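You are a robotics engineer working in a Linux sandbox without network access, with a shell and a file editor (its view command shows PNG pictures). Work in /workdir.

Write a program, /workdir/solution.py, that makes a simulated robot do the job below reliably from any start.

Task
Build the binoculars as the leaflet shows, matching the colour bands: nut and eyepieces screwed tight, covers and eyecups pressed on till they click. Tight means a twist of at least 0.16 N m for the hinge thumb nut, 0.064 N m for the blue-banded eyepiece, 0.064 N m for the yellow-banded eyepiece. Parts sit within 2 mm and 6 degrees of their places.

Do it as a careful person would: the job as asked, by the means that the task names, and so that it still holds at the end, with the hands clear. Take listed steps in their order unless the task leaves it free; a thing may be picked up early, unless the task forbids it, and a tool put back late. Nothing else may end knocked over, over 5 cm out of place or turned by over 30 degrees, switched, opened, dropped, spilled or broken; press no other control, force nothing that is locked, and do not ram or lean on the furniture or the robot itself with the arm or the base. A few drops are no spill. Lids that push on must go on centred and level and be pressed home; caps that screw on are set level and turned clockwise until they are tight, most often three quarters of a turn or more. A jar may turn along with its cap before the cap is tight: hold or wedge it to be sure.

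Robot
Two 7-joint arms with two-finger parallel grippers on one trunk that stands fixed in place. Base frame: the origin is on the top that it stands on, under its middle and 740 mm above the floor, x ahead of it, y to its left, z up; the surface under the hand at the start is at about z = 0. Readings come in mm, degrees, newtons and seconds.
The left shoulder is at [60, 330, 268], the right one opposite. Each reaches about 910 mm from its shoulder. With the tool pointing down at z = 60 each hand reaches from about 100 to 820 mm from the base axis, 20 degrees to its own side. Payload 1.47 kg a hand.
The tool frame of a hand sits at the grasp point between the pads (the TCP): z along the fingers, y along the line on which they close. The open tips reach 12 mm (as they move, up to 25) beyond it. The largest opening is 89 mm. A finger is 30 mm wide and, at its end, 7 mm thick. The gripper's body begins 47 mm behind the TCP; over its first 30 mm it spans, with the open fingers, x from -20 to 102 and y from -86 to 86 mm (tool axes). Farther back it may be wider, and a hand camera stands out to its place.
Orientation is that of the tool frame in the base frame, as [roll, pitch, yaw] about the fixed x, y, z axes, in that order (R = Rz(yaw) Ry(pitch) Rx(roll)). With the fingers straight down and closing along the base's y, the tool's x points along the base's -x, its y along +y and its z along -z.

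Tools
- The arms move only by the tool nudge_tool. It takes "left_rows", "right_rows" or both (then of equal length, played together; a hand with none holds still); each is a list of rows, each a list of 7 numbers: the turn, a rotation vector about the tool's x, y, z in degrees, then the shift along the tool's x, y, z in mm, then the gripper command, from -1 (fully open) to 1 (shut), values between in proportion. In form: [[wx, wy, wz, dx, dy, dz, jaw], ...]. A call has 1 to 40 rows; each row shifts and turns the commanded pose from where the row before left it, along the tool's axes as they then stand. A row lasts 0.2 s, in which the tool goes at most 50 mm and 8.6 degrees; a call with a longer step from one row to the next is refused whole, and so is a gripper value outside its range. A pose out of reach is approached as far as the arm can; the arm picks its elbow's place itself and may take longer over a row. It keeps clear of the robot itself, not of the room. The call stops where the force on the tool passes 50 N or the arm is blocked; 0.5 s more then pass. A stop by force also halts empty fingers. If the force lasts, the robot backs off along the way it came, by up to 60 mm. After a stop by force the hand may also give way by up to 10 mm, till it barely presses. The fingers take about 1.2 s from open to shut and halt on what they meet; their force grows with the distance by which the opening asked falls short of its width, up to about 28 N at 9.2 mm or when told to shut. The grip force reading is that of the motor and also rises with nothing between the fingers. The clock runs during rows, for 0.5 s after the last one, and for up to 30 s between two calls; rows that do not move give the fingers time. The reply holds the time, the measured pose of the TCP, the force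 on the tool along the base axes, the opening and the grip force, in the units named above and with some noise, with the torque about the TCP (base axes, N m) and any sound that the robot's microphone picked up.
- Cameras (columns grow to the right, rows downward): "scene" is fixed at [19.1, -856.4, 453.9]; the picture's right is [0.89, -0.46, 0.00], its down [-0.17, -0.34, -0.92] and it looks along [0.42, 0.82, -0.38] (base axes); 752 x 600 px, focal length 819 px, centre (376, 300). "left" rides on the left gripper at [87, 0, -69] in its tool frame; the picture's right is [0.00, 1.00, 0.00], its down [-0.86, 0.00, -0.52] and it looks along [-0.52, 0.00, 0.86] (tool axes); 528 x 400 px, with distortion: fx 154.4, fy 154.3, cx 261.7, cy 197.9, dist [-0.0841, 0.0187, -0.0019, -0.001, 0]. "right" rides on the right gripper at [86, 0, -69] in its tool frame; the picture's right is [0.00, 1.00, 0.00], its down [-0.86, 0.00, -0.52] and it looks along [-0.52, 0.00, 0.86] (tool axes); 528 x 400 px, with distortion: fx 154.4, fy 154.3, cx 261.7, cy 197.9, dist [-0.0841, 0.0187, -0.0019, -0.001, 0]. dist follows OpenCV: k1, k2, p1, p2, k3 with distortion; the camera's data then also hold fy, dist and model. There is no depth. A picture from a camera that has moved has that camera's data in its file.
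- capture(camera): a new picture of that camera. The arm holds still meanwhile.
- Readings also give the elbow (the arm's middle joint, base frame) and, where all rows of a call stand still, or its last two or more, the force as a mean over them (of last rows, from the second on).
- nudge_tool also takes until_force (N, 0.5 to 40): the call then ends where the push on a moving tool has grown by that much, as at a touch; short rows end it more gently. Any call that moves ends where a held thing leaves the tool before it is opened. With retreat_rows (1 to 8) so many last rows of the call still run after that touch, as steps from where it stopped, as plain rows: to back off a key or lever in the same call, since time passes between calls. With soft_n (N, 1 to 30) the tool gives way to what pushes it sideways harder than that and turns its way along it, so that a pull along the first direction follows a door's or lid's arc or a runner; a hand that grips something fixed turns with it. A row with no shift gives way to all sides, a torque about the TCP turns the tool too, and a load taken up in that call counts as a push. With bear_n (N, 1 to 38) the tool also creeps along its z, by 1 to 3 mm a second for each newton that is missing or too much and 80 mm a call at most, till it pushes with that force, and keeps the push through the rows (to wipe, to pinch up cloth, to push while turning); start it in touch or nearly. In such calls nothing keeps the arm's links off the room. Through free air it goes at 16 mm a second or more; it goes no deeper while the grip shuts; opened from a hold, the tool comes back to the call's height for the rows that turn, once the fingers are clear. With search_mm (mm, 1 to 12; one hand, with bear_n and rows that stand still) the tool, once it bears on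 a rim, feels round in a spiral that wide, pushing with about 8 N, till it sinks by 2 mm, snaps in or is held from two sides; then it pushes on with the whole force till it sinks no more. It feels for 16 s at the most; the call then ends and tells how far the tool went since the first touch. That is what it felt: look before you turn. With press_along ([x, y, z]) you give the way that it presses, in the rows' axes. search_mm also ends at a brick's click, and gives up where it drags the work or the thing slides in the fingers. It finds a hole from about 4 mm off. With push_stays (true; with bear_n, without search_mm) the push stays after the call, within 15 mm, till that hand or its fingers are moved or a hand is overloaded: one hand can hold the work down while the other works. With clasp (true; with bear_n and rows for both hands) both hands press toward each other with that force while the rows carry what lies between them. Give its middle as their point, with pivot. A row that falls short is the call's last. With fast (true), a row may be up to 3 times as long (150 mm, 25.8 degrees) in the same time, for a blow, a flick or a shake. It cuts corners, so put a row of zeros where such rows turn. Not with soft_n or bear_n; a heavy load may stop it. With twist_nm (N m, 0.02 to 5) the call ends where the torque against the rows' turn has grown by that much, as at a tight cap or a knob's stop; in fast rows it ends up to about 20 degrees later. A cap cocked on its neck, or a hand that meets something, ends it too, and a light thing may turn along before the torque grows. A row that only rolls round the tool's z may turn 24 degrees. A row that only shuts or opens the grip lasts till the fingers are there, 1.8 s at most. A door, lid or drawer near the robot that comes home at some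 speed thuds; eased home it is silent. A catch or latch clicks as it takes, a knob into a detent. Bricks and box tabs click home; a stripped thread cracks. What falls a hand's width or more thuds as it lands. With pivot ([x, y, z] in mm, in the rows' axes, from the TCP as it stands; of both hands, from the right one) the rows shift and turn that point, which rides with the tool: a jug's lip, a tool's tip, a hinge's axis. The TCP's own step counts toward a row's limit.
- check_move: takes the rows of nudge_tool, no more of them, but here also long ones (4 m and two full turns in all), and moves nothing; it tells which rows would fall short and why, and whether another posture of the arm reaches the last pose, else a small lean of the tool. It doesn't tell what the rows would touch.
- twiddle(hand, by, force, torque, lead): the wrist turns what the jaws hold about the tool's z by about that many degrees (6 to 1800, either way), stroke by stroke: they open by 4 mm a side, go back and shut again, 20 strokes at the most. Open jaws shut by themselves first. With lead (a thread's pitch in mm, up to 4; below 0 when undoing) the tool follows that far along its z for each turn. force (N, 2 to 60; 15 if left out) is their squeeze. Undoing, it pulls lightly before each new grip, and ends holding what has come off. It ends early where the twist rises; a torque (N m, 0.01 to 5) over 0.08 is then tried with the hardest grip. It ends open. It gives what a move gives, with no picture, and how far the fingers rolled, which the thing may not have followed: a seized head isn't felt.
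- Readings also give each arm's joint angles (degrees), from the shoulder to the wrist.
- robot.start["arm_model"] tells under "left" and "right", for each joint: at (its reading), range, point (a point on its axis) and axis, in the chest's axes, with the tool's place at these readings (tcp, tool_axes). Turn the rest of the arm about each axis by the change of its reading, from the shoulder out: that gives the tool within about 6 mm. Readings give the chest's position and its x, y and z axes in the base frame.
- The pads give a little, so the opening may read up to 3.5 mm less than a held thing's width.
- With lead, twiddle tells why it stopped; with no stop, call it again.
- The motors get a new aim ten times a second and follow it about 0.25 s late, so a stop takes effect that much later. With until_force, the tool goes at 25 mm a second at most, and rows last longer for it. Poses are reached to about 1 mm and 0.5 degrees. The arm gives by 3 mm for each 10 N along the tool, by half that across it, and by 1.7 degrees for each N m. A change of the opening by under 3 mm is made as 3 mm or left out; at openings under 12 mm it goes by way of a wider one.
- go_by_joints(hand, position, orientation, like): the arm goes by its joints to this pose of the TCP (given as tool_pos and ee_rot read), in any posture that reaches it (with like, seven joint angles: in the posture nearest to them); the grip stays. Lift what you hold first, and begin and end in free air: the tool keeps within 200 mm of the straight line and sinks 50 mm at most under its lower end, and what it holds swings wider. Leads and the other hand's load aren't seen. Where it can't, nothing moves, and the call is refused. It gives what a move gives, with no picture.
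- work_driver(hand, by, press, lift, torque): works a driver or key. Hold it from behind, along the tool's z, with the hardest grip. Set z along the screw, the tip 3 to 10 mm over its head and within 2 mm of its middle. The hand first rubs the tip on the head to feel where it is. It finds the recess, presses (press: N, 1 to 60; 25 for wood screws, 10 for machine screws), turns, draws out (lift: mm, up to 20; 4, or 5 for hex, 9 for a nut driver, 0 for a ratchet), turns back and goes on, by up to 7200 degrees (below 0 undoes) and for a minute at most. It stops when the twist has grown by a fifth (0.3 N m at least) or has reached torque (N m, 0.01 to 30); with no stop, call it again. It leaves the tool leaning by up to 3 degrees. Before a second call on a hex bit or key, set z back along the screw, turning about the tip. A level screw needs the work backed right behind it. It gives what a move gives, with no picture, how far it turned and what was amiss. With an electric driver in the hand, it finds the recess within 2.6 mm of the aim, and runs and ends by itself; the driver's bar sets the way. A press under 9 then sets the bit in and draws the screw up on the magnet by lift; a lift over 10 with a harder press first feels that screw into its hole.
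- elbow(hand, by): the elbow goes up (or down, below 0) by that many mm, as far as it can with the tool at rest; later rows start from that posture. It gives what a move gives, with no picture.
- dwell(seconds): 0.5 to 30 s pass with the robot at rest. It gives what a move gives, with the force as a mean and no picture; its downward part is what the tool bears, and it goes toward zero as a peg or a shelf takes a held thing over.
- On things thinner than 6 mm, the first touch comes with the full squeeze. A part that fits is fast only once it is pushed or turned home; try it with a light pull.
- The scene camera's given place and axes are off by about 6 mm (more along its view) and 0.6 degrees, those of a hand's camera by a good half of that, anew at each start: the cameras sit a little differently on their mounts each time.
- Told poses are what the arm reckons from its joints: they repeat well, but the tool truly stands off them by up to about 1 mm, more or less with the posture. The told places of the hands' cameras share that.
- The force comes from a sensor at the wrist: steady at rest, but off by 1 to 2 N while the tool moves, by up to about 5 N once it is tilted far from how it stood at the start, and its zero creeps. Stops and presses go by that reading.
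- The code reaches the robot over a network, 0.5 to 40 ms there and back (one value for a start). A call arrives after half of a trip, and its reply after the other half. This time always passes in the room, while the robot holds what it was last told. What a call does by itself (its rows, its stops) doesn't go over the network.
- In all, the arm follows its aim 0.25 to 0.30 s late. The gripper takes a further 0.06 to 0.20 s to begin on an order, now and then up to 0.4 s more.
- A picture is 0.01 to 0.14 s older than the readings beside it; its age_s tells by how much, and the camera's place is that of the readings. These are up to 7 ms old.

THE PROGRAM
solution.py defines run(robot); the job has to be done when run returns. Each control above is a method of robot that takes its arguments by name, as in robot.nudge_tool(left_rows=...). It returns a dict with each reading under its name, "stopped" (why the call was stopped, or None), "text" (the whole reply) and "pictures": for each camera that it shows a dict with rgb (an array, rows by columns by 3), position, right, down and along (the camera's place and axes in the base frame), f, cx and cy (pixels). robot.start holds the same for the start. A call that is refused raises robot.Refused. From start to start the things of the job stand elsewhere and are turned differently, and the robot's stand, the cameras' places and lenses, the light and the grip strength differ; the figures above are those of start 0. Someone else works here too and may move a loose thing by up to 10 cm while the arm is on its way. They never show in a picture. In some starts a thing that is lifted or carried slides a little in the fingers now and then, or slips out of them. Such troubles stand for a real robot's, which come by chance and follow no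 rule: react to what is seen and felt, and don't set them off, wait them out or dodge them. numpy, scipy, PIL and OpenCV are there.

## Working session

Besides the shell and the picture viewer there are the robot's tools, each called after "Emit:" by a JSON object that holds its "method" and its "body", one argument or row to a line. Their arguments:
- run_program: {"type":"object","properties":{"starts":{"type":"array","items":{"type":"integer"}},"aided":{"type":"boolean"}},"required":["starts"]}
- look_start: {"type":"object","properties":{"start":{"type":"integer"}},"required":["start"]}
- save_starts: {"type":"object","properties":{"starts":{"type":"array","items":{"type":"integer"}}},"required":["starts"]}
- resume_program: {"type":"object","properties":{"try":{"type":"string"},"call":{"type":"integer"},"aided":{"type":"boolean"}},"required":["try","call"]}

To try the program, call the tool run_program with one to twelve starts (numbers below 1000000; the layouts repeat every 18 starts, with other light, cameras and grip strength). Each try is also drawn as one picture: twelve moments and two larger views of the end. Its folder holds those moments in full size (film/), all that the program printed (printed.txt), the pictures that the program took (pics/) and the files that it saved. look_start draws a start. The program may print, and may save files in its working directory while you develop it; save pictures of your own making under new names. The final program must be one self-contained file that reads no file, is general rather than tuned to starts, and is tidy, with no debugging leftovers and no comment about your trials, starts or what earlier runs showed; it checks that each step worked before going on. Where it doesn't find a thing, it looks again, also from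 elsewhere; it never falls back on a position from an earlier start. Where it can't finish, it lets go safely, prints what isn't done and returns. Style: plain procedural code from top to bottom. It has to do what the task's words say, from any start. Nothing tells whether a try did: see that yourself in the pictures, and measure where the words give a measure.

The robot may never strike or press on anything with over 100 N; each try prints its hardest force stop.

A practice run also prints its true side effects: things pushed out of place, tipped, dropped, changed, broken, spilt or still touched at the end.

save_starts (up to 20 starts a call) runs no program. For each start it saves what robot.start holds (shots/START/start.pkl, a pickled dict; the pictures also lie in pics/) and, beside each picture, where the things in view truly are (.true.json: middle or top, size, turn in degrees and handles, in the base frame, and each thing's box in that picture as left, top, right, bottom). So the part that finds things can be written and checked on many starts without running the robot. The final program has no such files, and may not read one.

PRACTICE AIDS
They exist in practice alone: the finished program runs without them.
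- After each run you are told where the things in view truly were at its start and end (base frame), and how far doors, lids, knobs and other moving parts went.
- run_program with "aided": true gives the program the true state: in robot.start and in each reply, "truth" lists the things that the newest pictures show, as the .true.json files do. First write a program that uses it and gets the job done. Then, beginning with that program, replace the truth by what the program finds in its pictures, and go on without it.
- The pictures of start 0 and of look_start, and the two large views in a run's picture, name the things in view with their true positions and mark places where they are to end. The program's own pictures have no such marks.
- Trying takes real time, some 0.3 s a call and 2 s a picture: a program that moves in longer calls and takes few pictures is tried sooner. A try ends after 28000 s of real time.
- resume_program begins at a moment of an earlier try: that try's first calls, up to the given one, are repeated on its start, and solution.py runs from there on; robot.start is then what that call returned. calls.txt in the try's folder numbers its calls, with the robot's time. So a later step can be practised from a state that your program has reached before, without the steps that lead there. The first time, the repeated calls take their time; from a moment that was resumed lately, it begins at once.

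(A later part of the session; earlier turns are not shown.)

View /workdir/v/a.png

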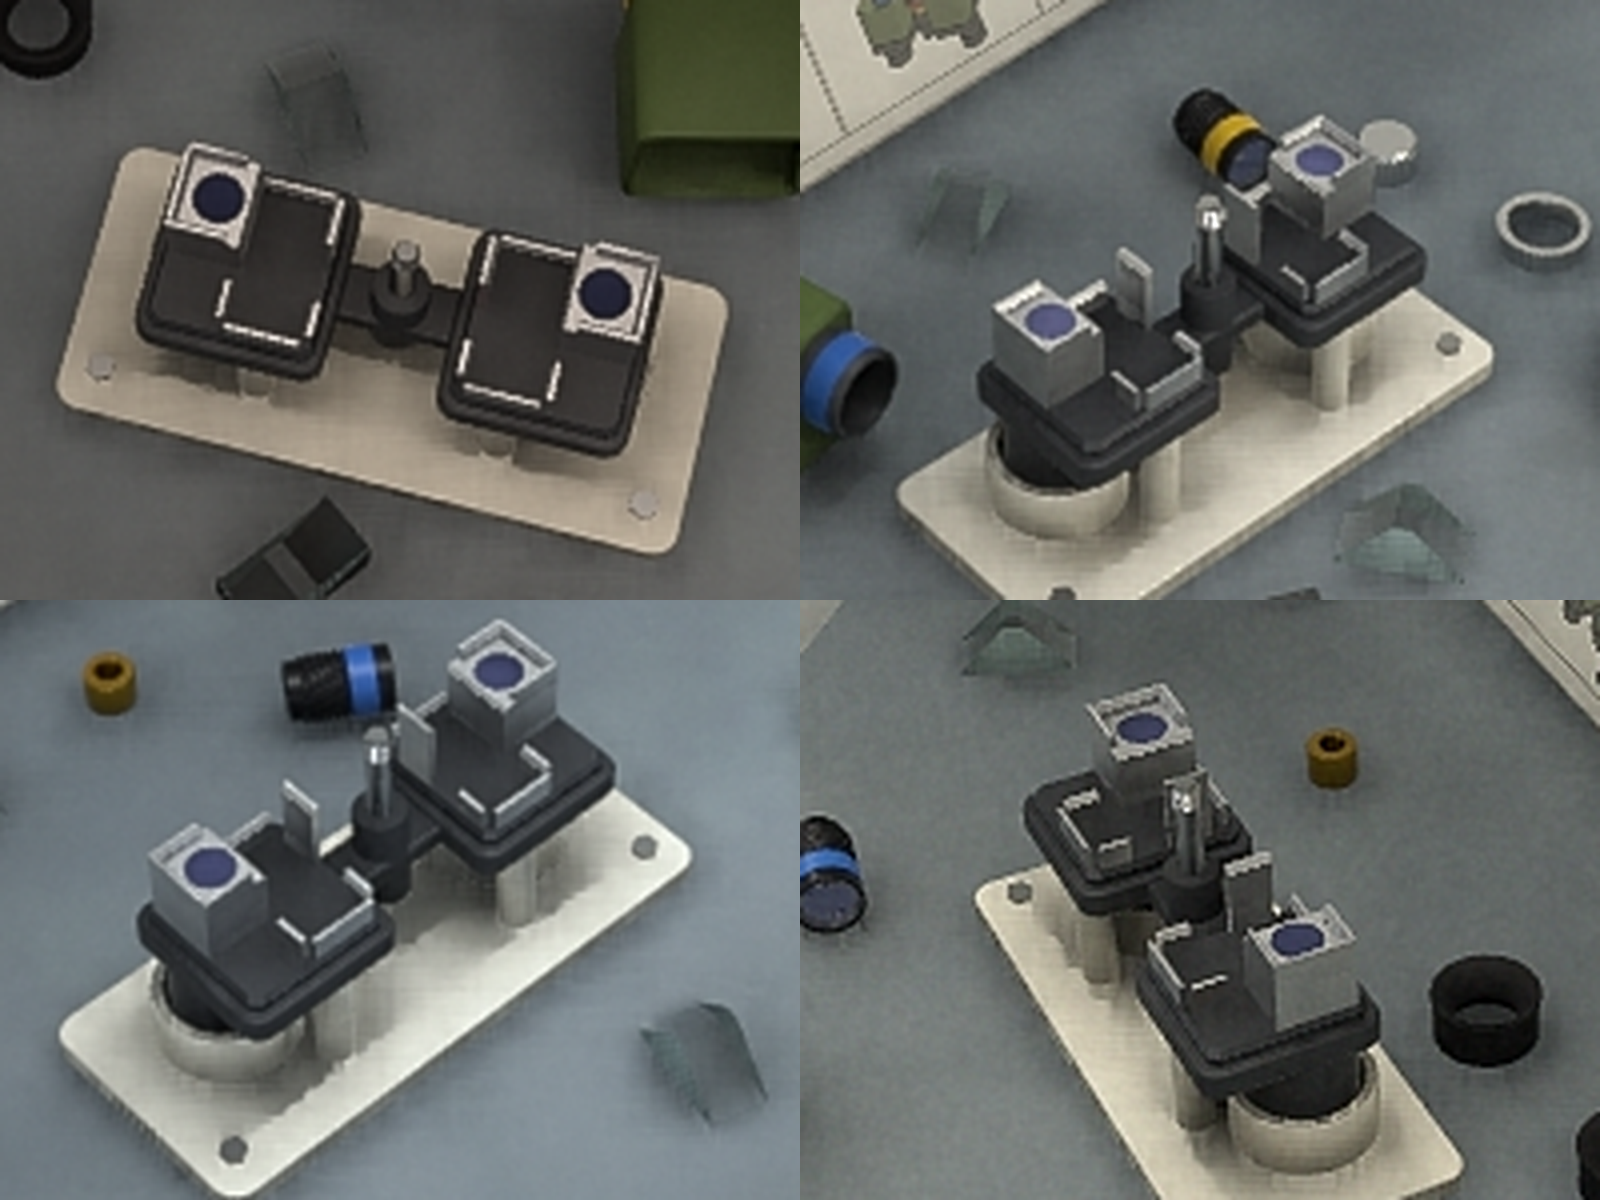

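```bash
cd /workdir; cat > tools/base0.py <<'E'
import numpy as np, time, pickle
from scipy.spatial.transform import Rotation as Rot
S={}
def down(yaw=0.0,tilt=0.0):
    # yaw 0: camera side (tool x) toward base -x
    R0=np.array([[-1,0,0],[0,1,0],[0,0,-1.0]])
    return Rot.from_euler('z',yaw,degrees=True).as_matrix()@R0@Rot.from_euler('y',tilt,degrees=True).as_matrix()
def pose(h):
    r=S['last']
    return np.array(r[h+'_tool_pos'],float),Rot.from_euler('xyz',r[h+'_ee_rot'],degrees=True).as_matrix()
def jaw(gap): return float(np.clip(1-2*gap/89.0,-1,1))
def rows_to(p0,R0,p1,R1,j,step=45,turn=8):
    w=Rot.from_matrix(R0.T@R1).as_rotvec(degrees=True)
    n=max(1,int(np.ceil(max(np.linalg.norm(p1-p0)/step,np.linalg.norm(w)/turn))))
    rows=[];R=R0
    for i in range(n):
        d=R.T@(p1-p0)/n
        rows.append([*map(float,w/n),*map(float,d),j]); R=R@Rot.from_rotvec(w/n,degrees=True).as_matrix()
    return rows
def call(name,**k):
    t=time.time()
    r=getattr(S['robot'],name)(**k)
    if name!='check_move' and 'left_tool_pos' in r: S['last']=r
    S['dt']=time.time()-t
    return r
def move(h,p,R=None,gap=None,step=45,turn=8,hold=0,**k):
    p0,R0=pose(h)
    if R is None: R=R0
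    if gap is not None: S[h]=jaw(gap)
    rows=rows_to(p0,R0,np.array(p,float),R,S[h],step,turn)+[[0,0,0,0,0,0,S[h]]]*hold
    for i in range(0,len(rows),40):
        r=call('nudge_tool',**{h+'_rows':rows[i:i+40]},**k)
        if r['stopped']: break
    p1,R1=pose(h)
    print(h,'to',np.round(p,1),'err',np.round(p1-p,1),np.round(Rot.from_matrix(R1@R.T).as_rotvec(degrees=True),1),'F',r[h+'_wrist_force'],'gap',r[h+'_finger_gap'],r[h+'_grasp_force'],r['stopped'],'t',r['clock'],list(r.get('pictures',{}) or []))
    return r
def init(robot):
    S['robot']=robot;S['last']=robot.start
    for h in('left','right'): S[h]=jaw(robot.start[h+'_finger_gap']) if robot.start[h+'_grasp_force']<3 else 1.0
def snap(h,name):
    r=call('capture',camera=h)
    pickle.dump(dict(r),open(name+'.pkl','wb'))
    return r
E
cat > e1.py <<'E'
def run(robot):
    init(robot)
    r=move('right',[330,-400,280])
    print(r['text'],S['dt'])
    r=move('left',[400,-50,250],down(0))
    r=snap('left','a0'); print(r.keys(), r['text'],S['dt'])
    move('left',[400,-50,140],down(0)); snap('left','a1')
    move('left',[330,-50,125],down(0)); snap('left','a2')
    move('left',[400,-5,125],down(0)); snap('left','a3')
    move('left',[400,-95,125],down(0)); snap('left','a4')
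    move('left',[400,-50,200],down(0))
    for k,(y,z) in enumerate([(60,230),(-50,230),(-160,230),(-160,160),(-50,160),(60,160)]):
        move('left',[470+(z-160)*0.5,y,z],down(0,-25)); snap('left',f'l{k}')
E
cat tools/base0.py e1.py > solution.py; python3 -c "
import sys; sys.path.insert(0,'tools')
from base0 import *
print(down(0,-25))"; cat shots/3/pics/000_scene.true.json | python3 -c "
import json,sys
for t in json.load(sys.stdin)['things']:
    if 'leaf' in t['name']: print(t)"
```

```text
[[-0.90630779  0.          0.42261826]
 [ 0.          1.          0.        ]
 [-0.42261826  0.         -0.90630779]]
{'name': 'binocular leaflet', 'centre': [636.0, -14.0, 133.0], 'size': [420.0, 193.0, 265.0], 'yaw': -94.0, 'tilt': 0, 'foot_top_z': [0.0, 265.0], 'box': [398, 14, 730, 401]}
```

```bash
cd /workdir; python3 -c "
import json,numpy as np
def ray(c,u,v):
    return np.array(c['position']),np.array(c['along'])+np.array(c['right'])*(u-c['cx'])/c['f']+np.array(c['down'])*(v-c['cy'])/c['f']
c=json.load(open('shots/0/pics/000_scene.json'))
for u,v,z in [(511,411,0),(362,272,0),(641,167,265),(641,379,0)]:
    o,d=ray(c,u,v); print(o+d*(z-o[2])/d[2])
"
```

```text
[ 508.61752787 -228.30362787    0.        ]
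[5.56771317e+02 2.36874267e+02 5.68434189e-14]
[ 624.22214969 -259.69259103  265.        ]
[ 689.12865987 -237.39213866    0.        ]
```

```bash
cd /workdir; cat > e1.py <<'E'
def run(robot):
    init(robot)
    r=move('right',[330,-400,280])
    print(r['text'],S['dt'])
    r=move('left',[400,-50,250],down(0))
    r=snap('left','a0'); print(r.keys(), r['text'],S['dt'])
    move('left',[400,-50,140],down(0)); snap('left','a1')
    move('left',[330,-50,125],down(0)); snap('left','a2')
    move('left',[400,-5,125],down(0)); snap('left','a3')
    move('left',[400,-95,125],down(0)); snap('left','a4')
    move('left',[400,-50,250],down(0))
    for k,(y,z) in enumerate([(150,260),(150,190),(40,190),(40,260),(-80,260),(-80,190)]):
        move('left',[530+0.1*y+0.43*z-50,y,z],down(0,-50)); snap('left',f'l{k}')
E
cat tools/base0.py e1.py > solution.py
```

```text
(no output)
```

Emit:
{"method": "run_program", "body": {
  "starts": [0],
  "aided": true
}}

```text
start 0: the program ran to its end; ended at 20 s after 24 calls; force stops 0; side effects: none; picture: runs/003_start0/film.png
truly, at the start (base frame, mm): hinge collar middle [410.0, 177.0, 7.0], turned 132.0 degrees; red hinge ring middle [388.0, -234.0, 5.0], turned -170.0 degrees; mounted prism middle [215.0, 195.0, 10.0], turned -47.0 degrees; bare prism middle [333.0, 180.0, 10.0], turned -53.0 degrees; dioptre ring middle [255.0, 339.0, 5.0], turned 156.0 degrees; mounted prism middle [393.0, -154.0, 10.0], turned 120.0 degrees; bare prism middle [404.0, -423.0, 10.0], turned -170.0 degrees; dioptre ring middle [410.0, -327.0, 5.0], turned -97.0 degrees; hinge thumb nut middle [112.0, -84.0, 7.0], turned -93.0 degrees; blue-banded prism cover middle [407.0, 16.0, 29.0], turned -116.0 degrees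; blue-banded eyepiece middle [334.0, -171.0, 12.0], turned 135.0 degrees; rubber eyecup middle [108.0, 204.0, 9.0], turned -23.0 degrees; yellow-banded prism cover middle [277.0, -363.0, 29.0], turned 39.0 degrees; yellow-banded eyepiece middle [182.0, -222.0, 12.0], turned -157.0 degrees; rubber eyecup middle [429.0, -89.0, 9.0], turned 156.0 degrees; binocular body middle [316.0, -50.0, 57.0], turned -90.0 degrees
truly, at the end (base frame, mm): hinge collar middle [410.0, 177.0, 7.0], turned 132.0 degrees; red hinge ring middle [388.0, -234.0, 5.0], turned -170.0 degrees; mounted prism middle [215.0, 195.0, 10.0], turned -47.0 degrees; bare prism middle [333.0, 180.0, 10.0], turned -53.0 degrees; dioptre ring middle [255.0, 339.0, 5.0], turned 156.0 degrees; mounted prism middle [393.0, -154.0, 10.0], turned 120.0 degrees; bare prism middle [404.0, -423.0, 10.0], turned -170.0 degrees; dioptre ring middle [410.0, -327.0, 5.0], turned -97.0 degrees; hinge thumb nut middle [112.0, -84.0, 7.0], turned -93.0 degrees; blue-banded prism cover middle [407.0, 16.0, 29.0], turned -116.0 degrees; blue-banded eyepiece middle [334.0, -171.0, 12.0], turned 135.0 degrees; yellow-banded prism cover middle [277.0, -363.0, 29.0], turned 39.0 degrees; yellow-banded eyepiece middle [182.0, -222.0, 12.0], turned -157.0 degrees; rubber eyecup middle [429.0, -89.0, 9.0], turned 156.0 degrees; binocular leaflet middle [610.0, -23.0, 133.0], turned -92.0 degrees; binocular body middle [316.0, -50.0, 57.0], turned -90.0 degrees
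right to [ 330 -400  280] err [-0.4 -0.8 -0.1] [ 0.2 -0.1  0. ] F [0.0, 0.1, 0.6] gap 88.8 0.2 None t 1.4 []
clock: 1.4
left_tool_pos: [380.4, 93.5, 349.4]
left_ee_rot: [180.0, 0.0, -179.9]
left_wrist_force: [0.0, 0.2, 0.1]
left_moment: [-0.03, 0.0, 0.0]
left_finger_gap: 88.8
left_grasp_force: 0.0
left_joint angles: [48.3, -15.8, -10.1, 113.0, -2.7, 82.5, -140.9]
left_elbow: [47.0, 358.2, 564.1]
right_tool_pos: [329.6, -400.8, 279.9]
right_ee_rot: [179.8, 0.1, -179.9]
right_wrist_force: [0.0, 0.1, 0.6]
right_moment: [-0.03, 0.01, 0.0]
right_finger_gap: 88.8
right_grasp_force: 0.2
right_joint angles: [55.8, -65.6, -43.0, 139.1, -38.6, 96.9, -151.0]
right_elbow: [-52.1, -558.0, 424.0]
right joints allow a turn about the tool's z of: [360.0, -70.0]
chest position: [-0.1, -0.1, 267.9]
chest axes: [[1.0, 0.0, 0.0], [0.0, 1.0, 0.0], [0.0, 0.0, 1.0]] 0.8754141330718994
left to [400 -50 250] err [0.1 1.  0.9] [0.  0.  0.1] F [0.1, 0.4, 0.0] gap 88.8 0.0 None t 3.5 []
dict_keys(['stopped', 'text', 'taken', 'truth', 'pictures']) taken 0.9870948791503906
left to [400 -50 140] err [ 0.  -1.3 -0.5] [0.  0.  0.1] F [-0.1, 0.1, 0.2] gap 88.8 0.1 None t 5.4 []
left to [330 -50 125] err [-0.6  0.2  0.4] [-0.  -0.1 -0.2] F [-0.2, 0.2, 0.0] gap 88.8 0.1 None t 6.5 []
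left to [400  -5 125] err [ 0.6  0.3 -0.4] [-0.1  0.1 -0.2] F [0.0, 0.2, -0.2] gap 88.8 0.0 None t 7.5 []
left to [400 -95 125] err [ 0.6  0.5 -0.7] [-0.   0.1  0.2] F [0.2, 0.2, -0.1] gap 88.8 0.0 None t 9.4 []
left to [400 -50 250] err [-0.9 -0.9 -0.7] [-0.   0.1  0.2] F [0.0, 0.0, -0.2] gap 88.8 0.1 None t 11.4 []
left to [606.8 150.  260. ] err [ 0.5 -1.6  2.6] [-0.  -0.1 -0.3] F [-0.3, 0.4, -0.3] gap 88.8 0.0 None t 14.1 []
left to [576.7 150.  190. ] err [ 0.8  1.2 -0.6] [-0.1 -0.1  0. ] F [-0.1, 0.2, -0.3] gap 88.8 0.0 None t 15.2 []
left to [565.7  40.  190. ] err [ 0.4 -0.6 -0.8] [-0.  -0.   0.2] F [-0.3, 0.3, -0.1] gap 88.8 0.0 None t 16.3 []
left to [595.8  40.  260. ] err [-0.9 -0.7  0.4] [-0.1  0.1  0. ] F [0.0, 0.5, 0.0] gap 88.8 0.0 None t 17.3 []
left to [583.8 -80.  260. ] err [0.6 0.  0.1] [ 0.3 -0.1  0.1] F [0.0, 0.5, 0.0] gap 88.8 0.2 None t 18.4 []
left to [553.7 -80.  190. ] err [-0.7  0.3 -0.6] [-0.2 -0.1 -0.2] F [-0.2, 0.3, -0.5] gap 88.8 0.1 None t 19.5 []
```

```bash
cd /workdir; ls runs/003_start0 runs/003_start0/pics; head -5 runs/003_start0/calls.txt; cat > tools/mont.py <<'E'
import sys
from PIL import Image, ImageDraw
def mont(files,cols,scale=1.0,crop=None,out='/workdir/v/a.png',rot=False):
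    ims=[]
    for f in files:
        im=(Image.open(f) if isinstance(f,str) else Image.fromarray(f)).convert('RGB')
        if crop: im=im.crop(crop)
        if rot: im=im.rotate(180)
        if scale!=1: im=im.resize((int(im.width*scale),int(im.height*scale)),Image.BICUBIC)
        if isinstance(f,str): ImageDraw.Draw(im).text((3,3),f.split('/')[-1],fill=(255,255,0))
        ims.append(im)
    w=max(i.width for i in ims);h=max(i.height for i in ims)
    W=Image.new('RGB',(w*cols,h*((len(ims)+cols-1)//cols)))
    for i,im in enumerate(ims): W.paste(im,(i%cols*w,i//cols*h))
    W.save(out)
if __name__=='__main__':
    a=sys.argv
    mont(a[4:],int(a[1]),float(a[2]),None if a[3]=='-' else tuple(map(int,a[3].split(','))))
E
python3 - <<'E'
import sys,pickle; sys.path.insert(0,'tools')
from mont import mont
L=lambda n:pickle.load(open(f'runs/003_start0/{n}.pkl','rb'))['pictures']['left']['rgb']
mont([L(f'l{k}') for k in (2,3,4,5)],2,1.8,(60,0,468,310),rot=True)
mont([L(f'a{k}') for k in (1,2,3,4)],2,2.4,(100,20,430,260),rot=True,out='v/b.png')
E
```

```text
runs/003_start0:
a0.pkl
a1.pkl
a2.pkl
a3.pkl
a4.pkl
calls.txt
film
film.png
l0.pkl
l1.pkl
l2.pkl
l3.pkl
l4.pkl
l5.pkl
pics
printed.txt
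solution.py

runs/003_start0/pics:
000_left.json
000_left.png
000_right.json
000_right.png
000_scene.json
000_scene.png
003_left.json
003_left.png
006_left.json
006_left.png
008_left.json
008_left.png
010_left.json
010_left.png
012_left.json
012_left.png
016_left.json
016_left.png
018_left.json
018_left.png
020_left.json
020_left.png
023_left.json
023_left.png
025_left.json
025_left.png
027_left.json
027_left.png
1 1.4 s nudge_tool
2 3.5 s nudge_tool
3 3.5 s capture
4 5.4 s nudge_tool
5 5.4 s capture
```

View /workdir/v/a.png

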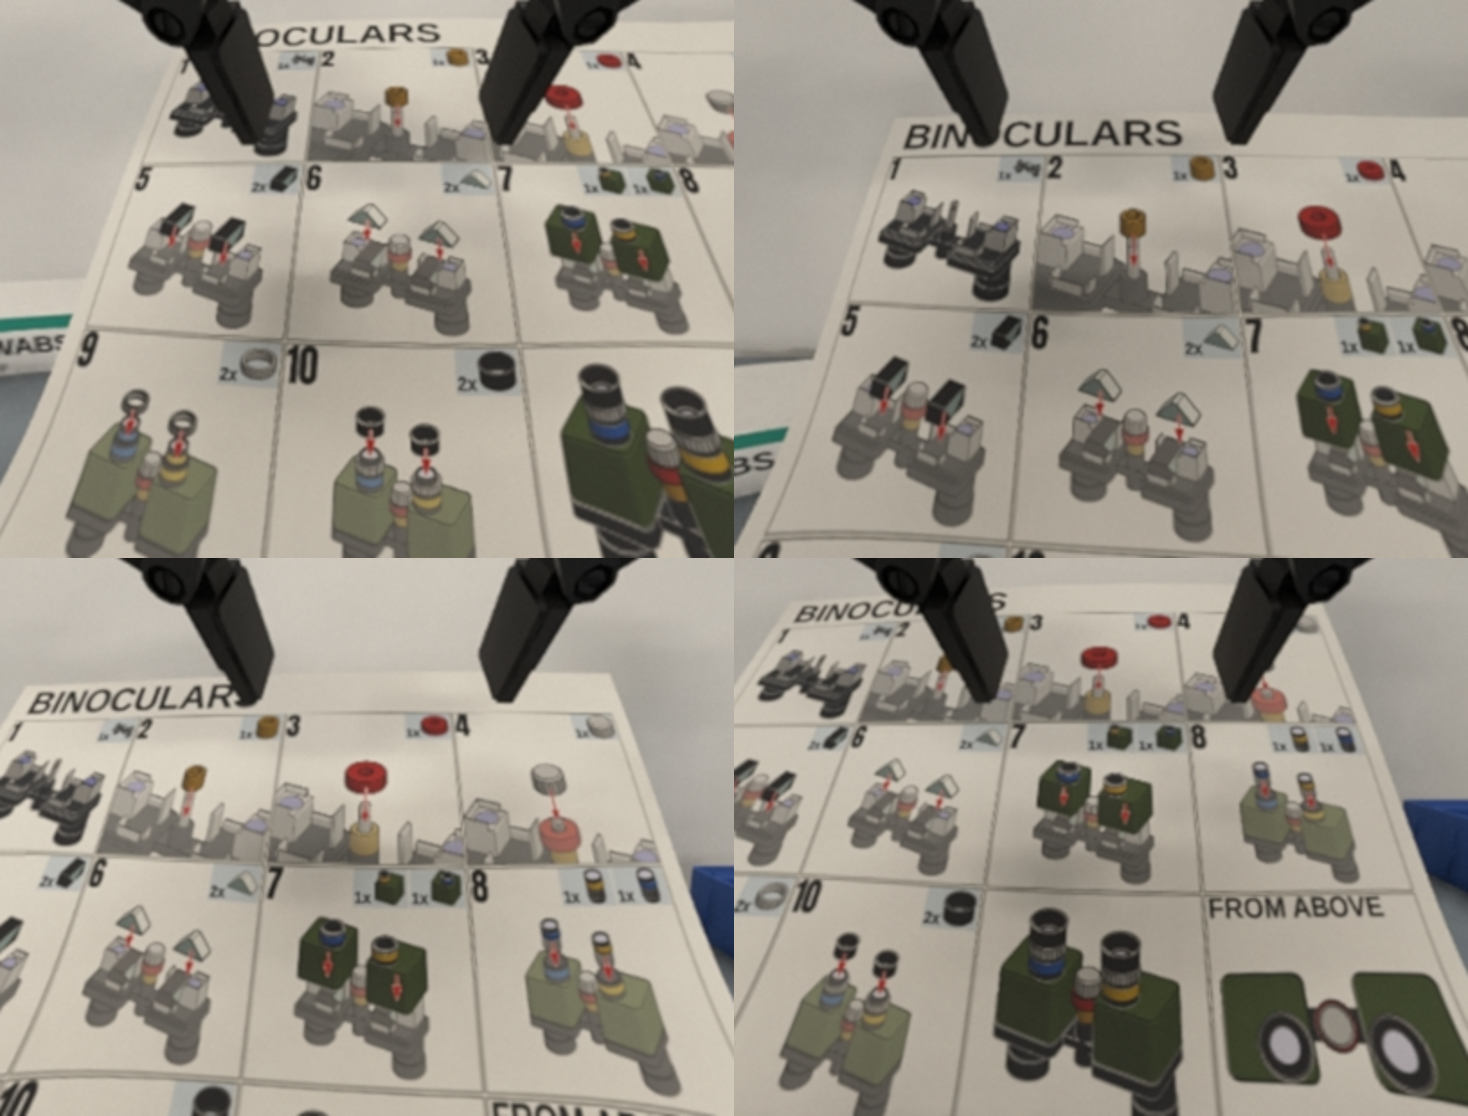

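View /workdir/v/b.png

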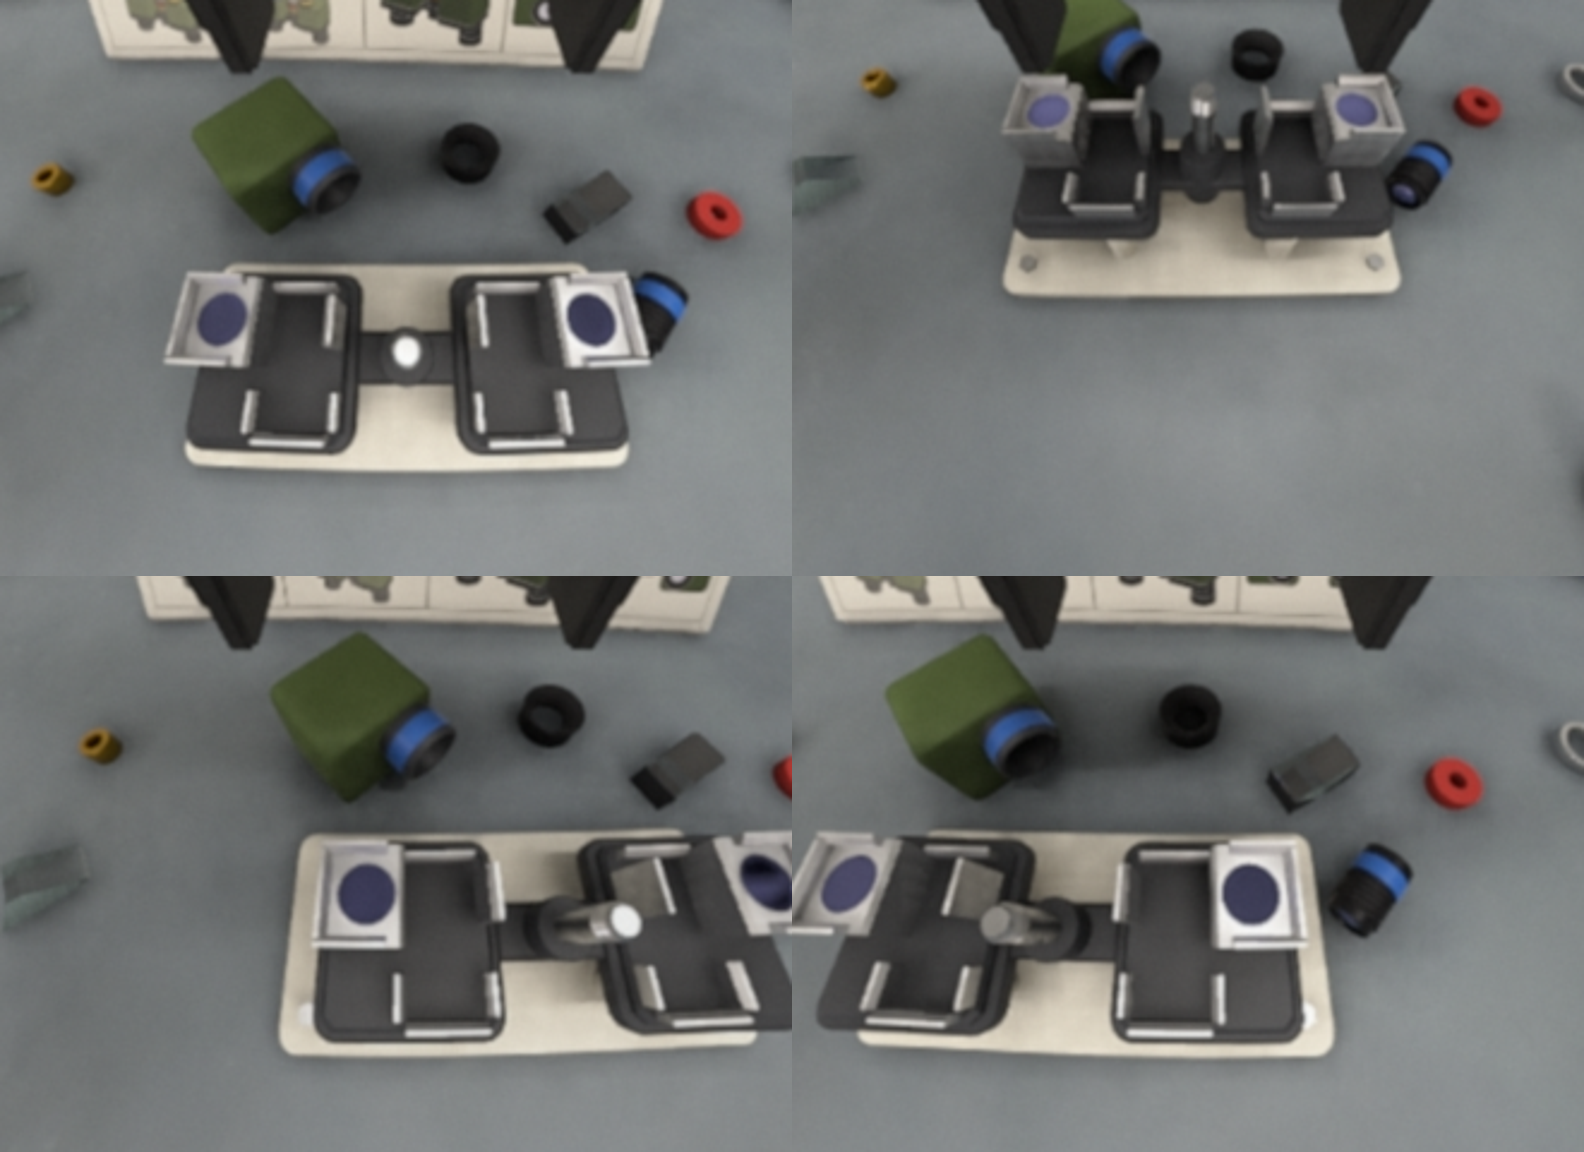

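```bash
cd /workdir; cat >> tools/base0.py <<'E'
def goyaw(h,p,yaw,tilt=0,**k):
    # turn in steps so that the wrist winds the intended way
    y0=S.get(h+'yaw',0.0); p0,_=pose(h); p=np.array(p,float)
    n=int(abs(yaw-y0)//150)+1
    for i in range(1,n+1):
        r=move(h,p0+(p-p0)*i/n,down(y0+(yaw-y0)*i/n,tilt),**k)
    S[h+'yaw']=yaw
    return r
def camat(h,c,yaw,tilt=0,**k):
    R=down(yaw,tilt); return goyaw(h,np.array(c,float)-R@np.array([87,0,-69.]),yaw,tilt,**k)
N=[0]
def shot(h):
    r=call('capture',camera=h); d=dict(r['pictures'][h]); d['tool']=pose(h) if h!='scene' else None; d['truth']=r.get('truth'); d['read']={k:v for k,v in S['last'].items() if k not in('pictures','text','truth')}
    pickle.dump(d,open(f's{N[0]:03d}.pkl','wb')); print('shot',N[0]); N[0]+=1
    return d
E
sed -i "s/    print(h,'to'/    if S.get('v') or r['stopped'] or np.linalg.norm(p1-p)>3: print(h,'to'/" tools/base0.py
cat > e1.py <<'E'
def run(robot):
    init(robot)
    h='left'
    move('right',[330,-420,280])
    camat(h,[316,-50,260],0); shot(h)
    camat(h,[316,-50,200],0); shot(h)
    for y in (-5,-50,-95):
        camat(h,[320,y,158],0); shot(h)
    camat(h,[320,-50,230],0)
    camat(h,[316,-50,230],-90); shot(h)
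    camat(h,[316,-80,200],-90); shot(h)
    camat(h,[316,-90,160],-90); shot(h)
    camat(h,[316,-90,230],-90)
    camat(h,[316,-50,230],-180); shot(h)
    for y in (-5,-50,-95):
        camat(h,[316,y,158],-180); shot(h)
    camat(h,[316,-50,230],-180)
    camat(h,[316,-50,230],-270); shot(h)
    camat(h,[316,-10,200],-270); shot(h)
    camat(h,[316,-10,160],-270); shot(h)
    camat(h,[316,-10,230],-270)
    camat(h,[240,-50,230],0); shot(h)
    camat(h,[170,-50,130],0,-20); shot(h)
    camat(h,[170,-10,100],0,-25); shot(h)
    camat(h,[170,-10,230],0)
    # parts
    for c,z in [((215,195),120),((333,180),110),((410,177),100),((255,339),100)]:
        camat(h,[c[0],c[1],200],0)
        camat(h,[c[0],c[1],z-10],0); shot(h)
        camat(h,[c[0]-60,c[1],z],0); shot(h)
        camat(h,[c[0]-60,c[1],200],0)
    move(h,[330,400,280])
    h='right'
    for c,z in [((182,-222),100),((277,-363),140),((410,-327),100),((404,-423),110)]:
        camat(h,[c[0],c[1],200],0)
        camat(h,[c[0],c[1],z-10],0); shot(h)
        if c[0]>200: camat(h,[c[0]-70,c[1],z+15],0); shot(h)
        camat(h,[c[0],c[1],220],0)
E
cat tools/base0.py e1.py > solution.py
```

```text
(no output)
```

Emit:
{"method": "run_program", "body": {
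  "starts": [0],
  "aided": true
}}

```text
start 0: the program ran to its end; ended at 81 s after 90 calls; force stops 0; side effects: none; picture: runs/004_start0/film.png
truly, at the start (base frame, mm): hinge collar middle [410.0, 177.0, 7.0], turned 132.0 degrees; red hinge ring middle [388.0, -234.0, 5.0], turned -170.0 degrees; mounted prism middle [215.0, 195.0, 10.0], turned -47.0 degrees; bare prism middle [333.0, 180.0, 10.0], turned -53.0 degrees; dioptre ring middle [255.0, 339.0, 5.0], turned 156.0 degrees; mounted prism middle [393.0, -154.0, 10.0], turned 120.0 degrees; bare prism middle [404.0, -423.0, 10.0], turned -170.0 degrees; dioptre ring middle [410.0, -327.0, 5.0], turned -97.0 degrees; hinge thumb nut middle [112.0, -84.0, 7.0], turned -93.0 degrees; blue-banded prism cover middle [407.0, 16.0, 29.0], turned -116.0 degrees; blue-banded eyepiece middle [334.0, -171.0, 12.0], turned 135.0 degrees; rubber eyecup middle [108.0, 204.0, 9.0], turned -23.0 degrees; yellow-banded prism cover middle [277.0, -363.0, 29.0], turned 39.0 degrees; yellow-banded eyepiece middle [182.0, -222.0, 12.0], turned -157.0 degrees; rubber eyecup middle [429.0, -89.0, 9.0], turned 156.0 degrees; binocular body middle [316.0, -50.0, 57.0], turned -90.0 degrees
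truly, at the end (base frame, mm): hinge collar middle [410.0, 177.0, 7.0], turned 132.0 degrees; red hinge ring middle [388.0, -234.0, 5.0], turned -170.0 degrees; mounted prism middle [215.0, 195.0, 10.0], turned -47.0 degrees; bare prism middle [333.0, 180.0, 10.0], turned -53.0 degrees; dioptre ring middle [255.0, 339.0, 5.0], turned 156.0 degrees; mounted prism middle [393.0, -154.0, 10.0], turned 120.0 degrees; bare prism middle [404.0, -423.0, 10.0], turned -170.0 degrees; dioptre ring middle [410.0, -327.0, 5.0], turned -97.0 degrees; blue-banded prism cover middle [407.0, 16.0, 29.0], turned -116.0 degrees; blue-banded eyepiece middle [334.0, -171.0, 12.0], turned 135.0 degrees; yellow-banded prism cover middle [277.0, -363.0, 29.0], turned 39.0 degrees; yellow-banded eyepiece middle [182.0, -222.0, 12.0], turned -157.0 degrees; rubber eyecup middle [429.0, -89.0, 9.0], turned 156.0 degrees; rework bin middle [660.0, -480.0, 38.0], turned -90.0 degrees; binocular leaflet middle [610.0, -23.0, 133.0], turned -92.0 degrees; sealed swab pack middle [665.0, 350.0, 25.0], turned -82.0 degrees
shot 0
shot 1
shot 2
shot 3
shot 4
shot 5
shot 6
shot 7
left to [229. -50. 161.] err [  76.  -110.6    1.1] [-0.1 -0.1 78.3] F [-0.1, 0.3, -0.1] gap 88.8 0.2 None t 20.0 []
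shot 8
left to [229.  -5.  89.] err [  76.  -155.5   72.9] [-0.  -0.2 78.3] F [-0.2, 0.2, 0.0] gap 88.8 0.1 None t 20.8 []
shot 9
left to [229. -50.  89.] err [  76.  -110.5   72.9] [-0.  -0.2 78.3] F [-0.3, 0.3, 0.1] gap 88.8 0.1 None t 21.5 []
shot 10
left to [229. -95.  89.] err [ 76.  -65.5  72.9] [-0.  -0.2 78.3] F [-0.2, 0.3, 0.0] gap 88.8 0.0 None t 22.3 []
shot 11
left to [229. -50. 161.] err [  76.  -110.5    0.9] [-0.  -0.2 78.3] F [-0.2, 0.2, 0.0] gap 88.8 0.1 None t 23.1 []
left to [316.  37. 161.] err [ -11.  -197.5    0.9] [-2.000e-01 -1.000e-01  1.683e+02] F [-0.1, 0.2, 0.0] gap 88.8 0.1 None t 23.8 []
shot 12
left to [316.  77. 131.] err [ -11.  -237.5   30.9] [-2.000e-01 -1.000e-01  1.683e+02] F [-0.2, 0.2, -0.1] gap 88.8 0.1 None t 24.6 []
shot 13
left to [316.  77.  91.] err [ -11.  -237.5   70.9] [-2.000e-01 -1.000e-01  1.683e+02] F [-0.1, 0.3, 0.0] gap 88.8 0.0 None t 25.4 []
shot 14
left to [316.  77. 161.] err [ -11.  -237.5    0.9] [-2.000e-01 -1.000e-01  1.683e+02] F [-0.2, 0.2, 0.1] gap 88.8 0.1 None t 26.1 []
left to [ 316.  -105.2  161.4] err [-11.  -55.2   0.5] [ 0.  -0.1 33.3] F [-0.2, 0.4, 0.0] gap 88.8 0.1 None t 26.9 []
shot 15
shot 16
shot 17
shot 18
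shot 19
shot 20
shot 21
shot 22
shot 23
shot 24
left to [282. 339.  31.] err [ 8.  -0.5 -1.7] [0.1 0.  0. ] F [-0.3, -0.2, -0.1] gap 88.8 0.1 None t 57.2 []
shot 25
shot 26
shot 27
shot 28
shot 29
shot 30
shot 31
shot 32
```

```bash
cd /workdir; python3 - <<'E'
import pickle,numpy as np
for k in (0,4,5,6,7,8,12,15,16,17,24,25,26,27,28,31):
    d=pickle.load(open(f'runs/004_start0/s{k:03d}.pkl','rb')); r=d['read']
    h='left' if k<26 else 'right'
    print(k,r[h+'_tool_pos'],r[h+'_ee_rot'],r[h+'_joint angles'],r[h+'_elbow'],[ (a,b) for a,b in r.items() if 'allow' in a])
print(r.keys())
E
python3 - <<'E'
import sys,pickle; sys.path.insert(0,'/workdir/tools')
from mont import mont
L=lambda n:pickle.load(open(f'/workdir/runs/004_start0/s{n:03d}.pkl','rb'))['rgb']
mont([L(k) for k in (18,19,20,21,22,23,24,25,26,27,28,29,30,31,32,17)],4,2.0,(165,30,365,220),rot=True)
E
```

```text
0 [403.4, -49.4, 191.3] [180.0, 0.0, -179.9] [51.8, 9.9, -4.2, 111.0, 0.8, 59.1, -132.6] [125.9, 251.9, 548.0] [("left joints allow a turn about the tool's z of", [40.0, -310.0])]
4 [407.5, -95.0, 89.3] [180.0, 0.0, -180.0] [53.7, 24.6, -3.2, 108.4, 1.8, 47.0, -130.5] [163.1, 194.9, 513.1] [("left joints allow a turn about the tool's z of", [50.0, -340.0])]
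5 [315.7, -136.2, 162.2] [179.9, 0.2, 89.8] [-2.4, 49.9, 82.8, 105.1, -51.9, 74.7, -175.4] [289.9, 286.9, 452.0] [("left joints allow a turn about the tool's z of", [0.0, -360.0])]
6 [314.9, -167.0, 129.9] [180.0, 0.0, 89.8] [6.0, 53.3, 76.3, 100.0, -54.5, 73.1, -174.3] [295.9, 253.9, 433.1] [("left joints allow a turn about the tool's z of", [0.0, -360.0])]
7 [316.3, -177.0, 91.7] [-179.9, -0.1, 90.3] [9.4, 56.3, 71.8, 99.0, -57.2, 70.0, -172.8] [300.9, 240.0, 417.0] [("left joints allow a turn about the tool's z of", [0.0, -360.0])]
8 [305.0, -160.6, 162.1] [179.9, 0.0, 78.3] [7.7, 89.5, 110.0, 98.2, -86.6, 109.8, -175.2] [344.0, 242.2, 288.8] [("left joints allow a turn about the tool's z of", [0.0, -350.0])]
12 [305.0, -160.5, 161.9] [179.9, -0.1, 78.3] [7.7, 89.4, 110.0, 98.2, -86.6, 109.8, -175.2] [344.0, 242.2, 288.8] [("left joints allow a turn about the tool's z of", [0.0, -350.0])]
15 [327.8, -49.9, 160.6] [-179.9, -0.1, 179.9] [-13.4, 91.8, 111.8, 117.3, -81.2, 110.0, -75.0] [357.2, 350.1, 278.0] [("left joints allow a turn about the tool's z of", [100.0, -290.0])]
16 [275.0, -49.1, 95.2] [179.9, 20.1, 180.0] [-11.4, 88.1, 101.5, 135.4, -97.7, 107.7, -59.0] [356.8, 338.0, 287.9] [("left joints allow a turn about the tool's z of", [110.0, -240.0])]
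17 [278.2, -11.8, 72.9] [180.0, 25.0, 179.8] [-18.3, 87.8, 98.0, 144.6, -103.0, 107.2, -57.2] [353.9, 372.1, 286.8] [("left joints allow a turn about the tool's z of", [120.0, -240.0])]
24 [342.3, 338.7, 21.8] [-179.7, -0.3, 180.0] [-124.9, 12.3, 115.4, 165.5, -29.0, 22.9, -161.8] [76.1, 390.1, 559.1] [("left joints allow a turn about the tool's z of", [40.0, -350.0])]
25 [290.0, 338.5, 29.3] [179.9, 0.0, -180.0] [-156.9, 22.3, 144.3, 175.8, -30.8, 25.8, -162.3] [6.0, 386.1, 555.0] [("left joints allow a turn about the tool's z of", [0.0, -350.0])]
26 [269.6, -222.3, 20.9] [179.9, -0.2, 179.9] [74.8, -25.1, -63.8, 172.5, -50.9, 29.2, -119.4] [77.9, -442.1, 543.0] [("right joints allow a turn about the tool's z of", [340.0, -70.0])]
27 [364.1, -362.9, 60.8] [180.0, -0.2, -179.9] [66.5, -46.1, -79.8, 156.5, -60.8, 54.3, -142.6] [26.0, -538.0, 477.9] [("right joints allow a turn about the tool's z of", [360.0, -40.0])]
28 [294.3, -363.7, 86.2] [180.0, 0.4, 180.0] [43.3, -59.6, -61.7, 169.2, -57.0, 64.8, -147.2] [-82.9, -527.9, 437.9] [("right joints allow a turn about the tool's z of", [360.0, -30.0])]
31 [491.4, -422.5, 30.8] [-180.0, 0.0, -179.9] [98.1, -43.7, -109.7, 130.3, -58.4, 49.8, -152.0] [138.9, -536.0, 468.0] [("right joints allow a turn about the tool's z of", [360.0, -30.0])]
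dict_keys(['stopped', 'clock', 'left_tool_pos', 'left_ee_rot', 'left_wrist_force', 'left_moment', 'left_finger_gap', 'left_grasp_force', 'left_joint angles', 'left_elbow', 'right_tool_pos', 'right_ee_rot', 'right_wrist_force', 'right_moment', 'right_finger_gap', 'right_grasp_force', 'right_joint angles', 'right_elbow', "right joints allow a turn about the tool's z of", 'chest position', 'chest axes'])
```

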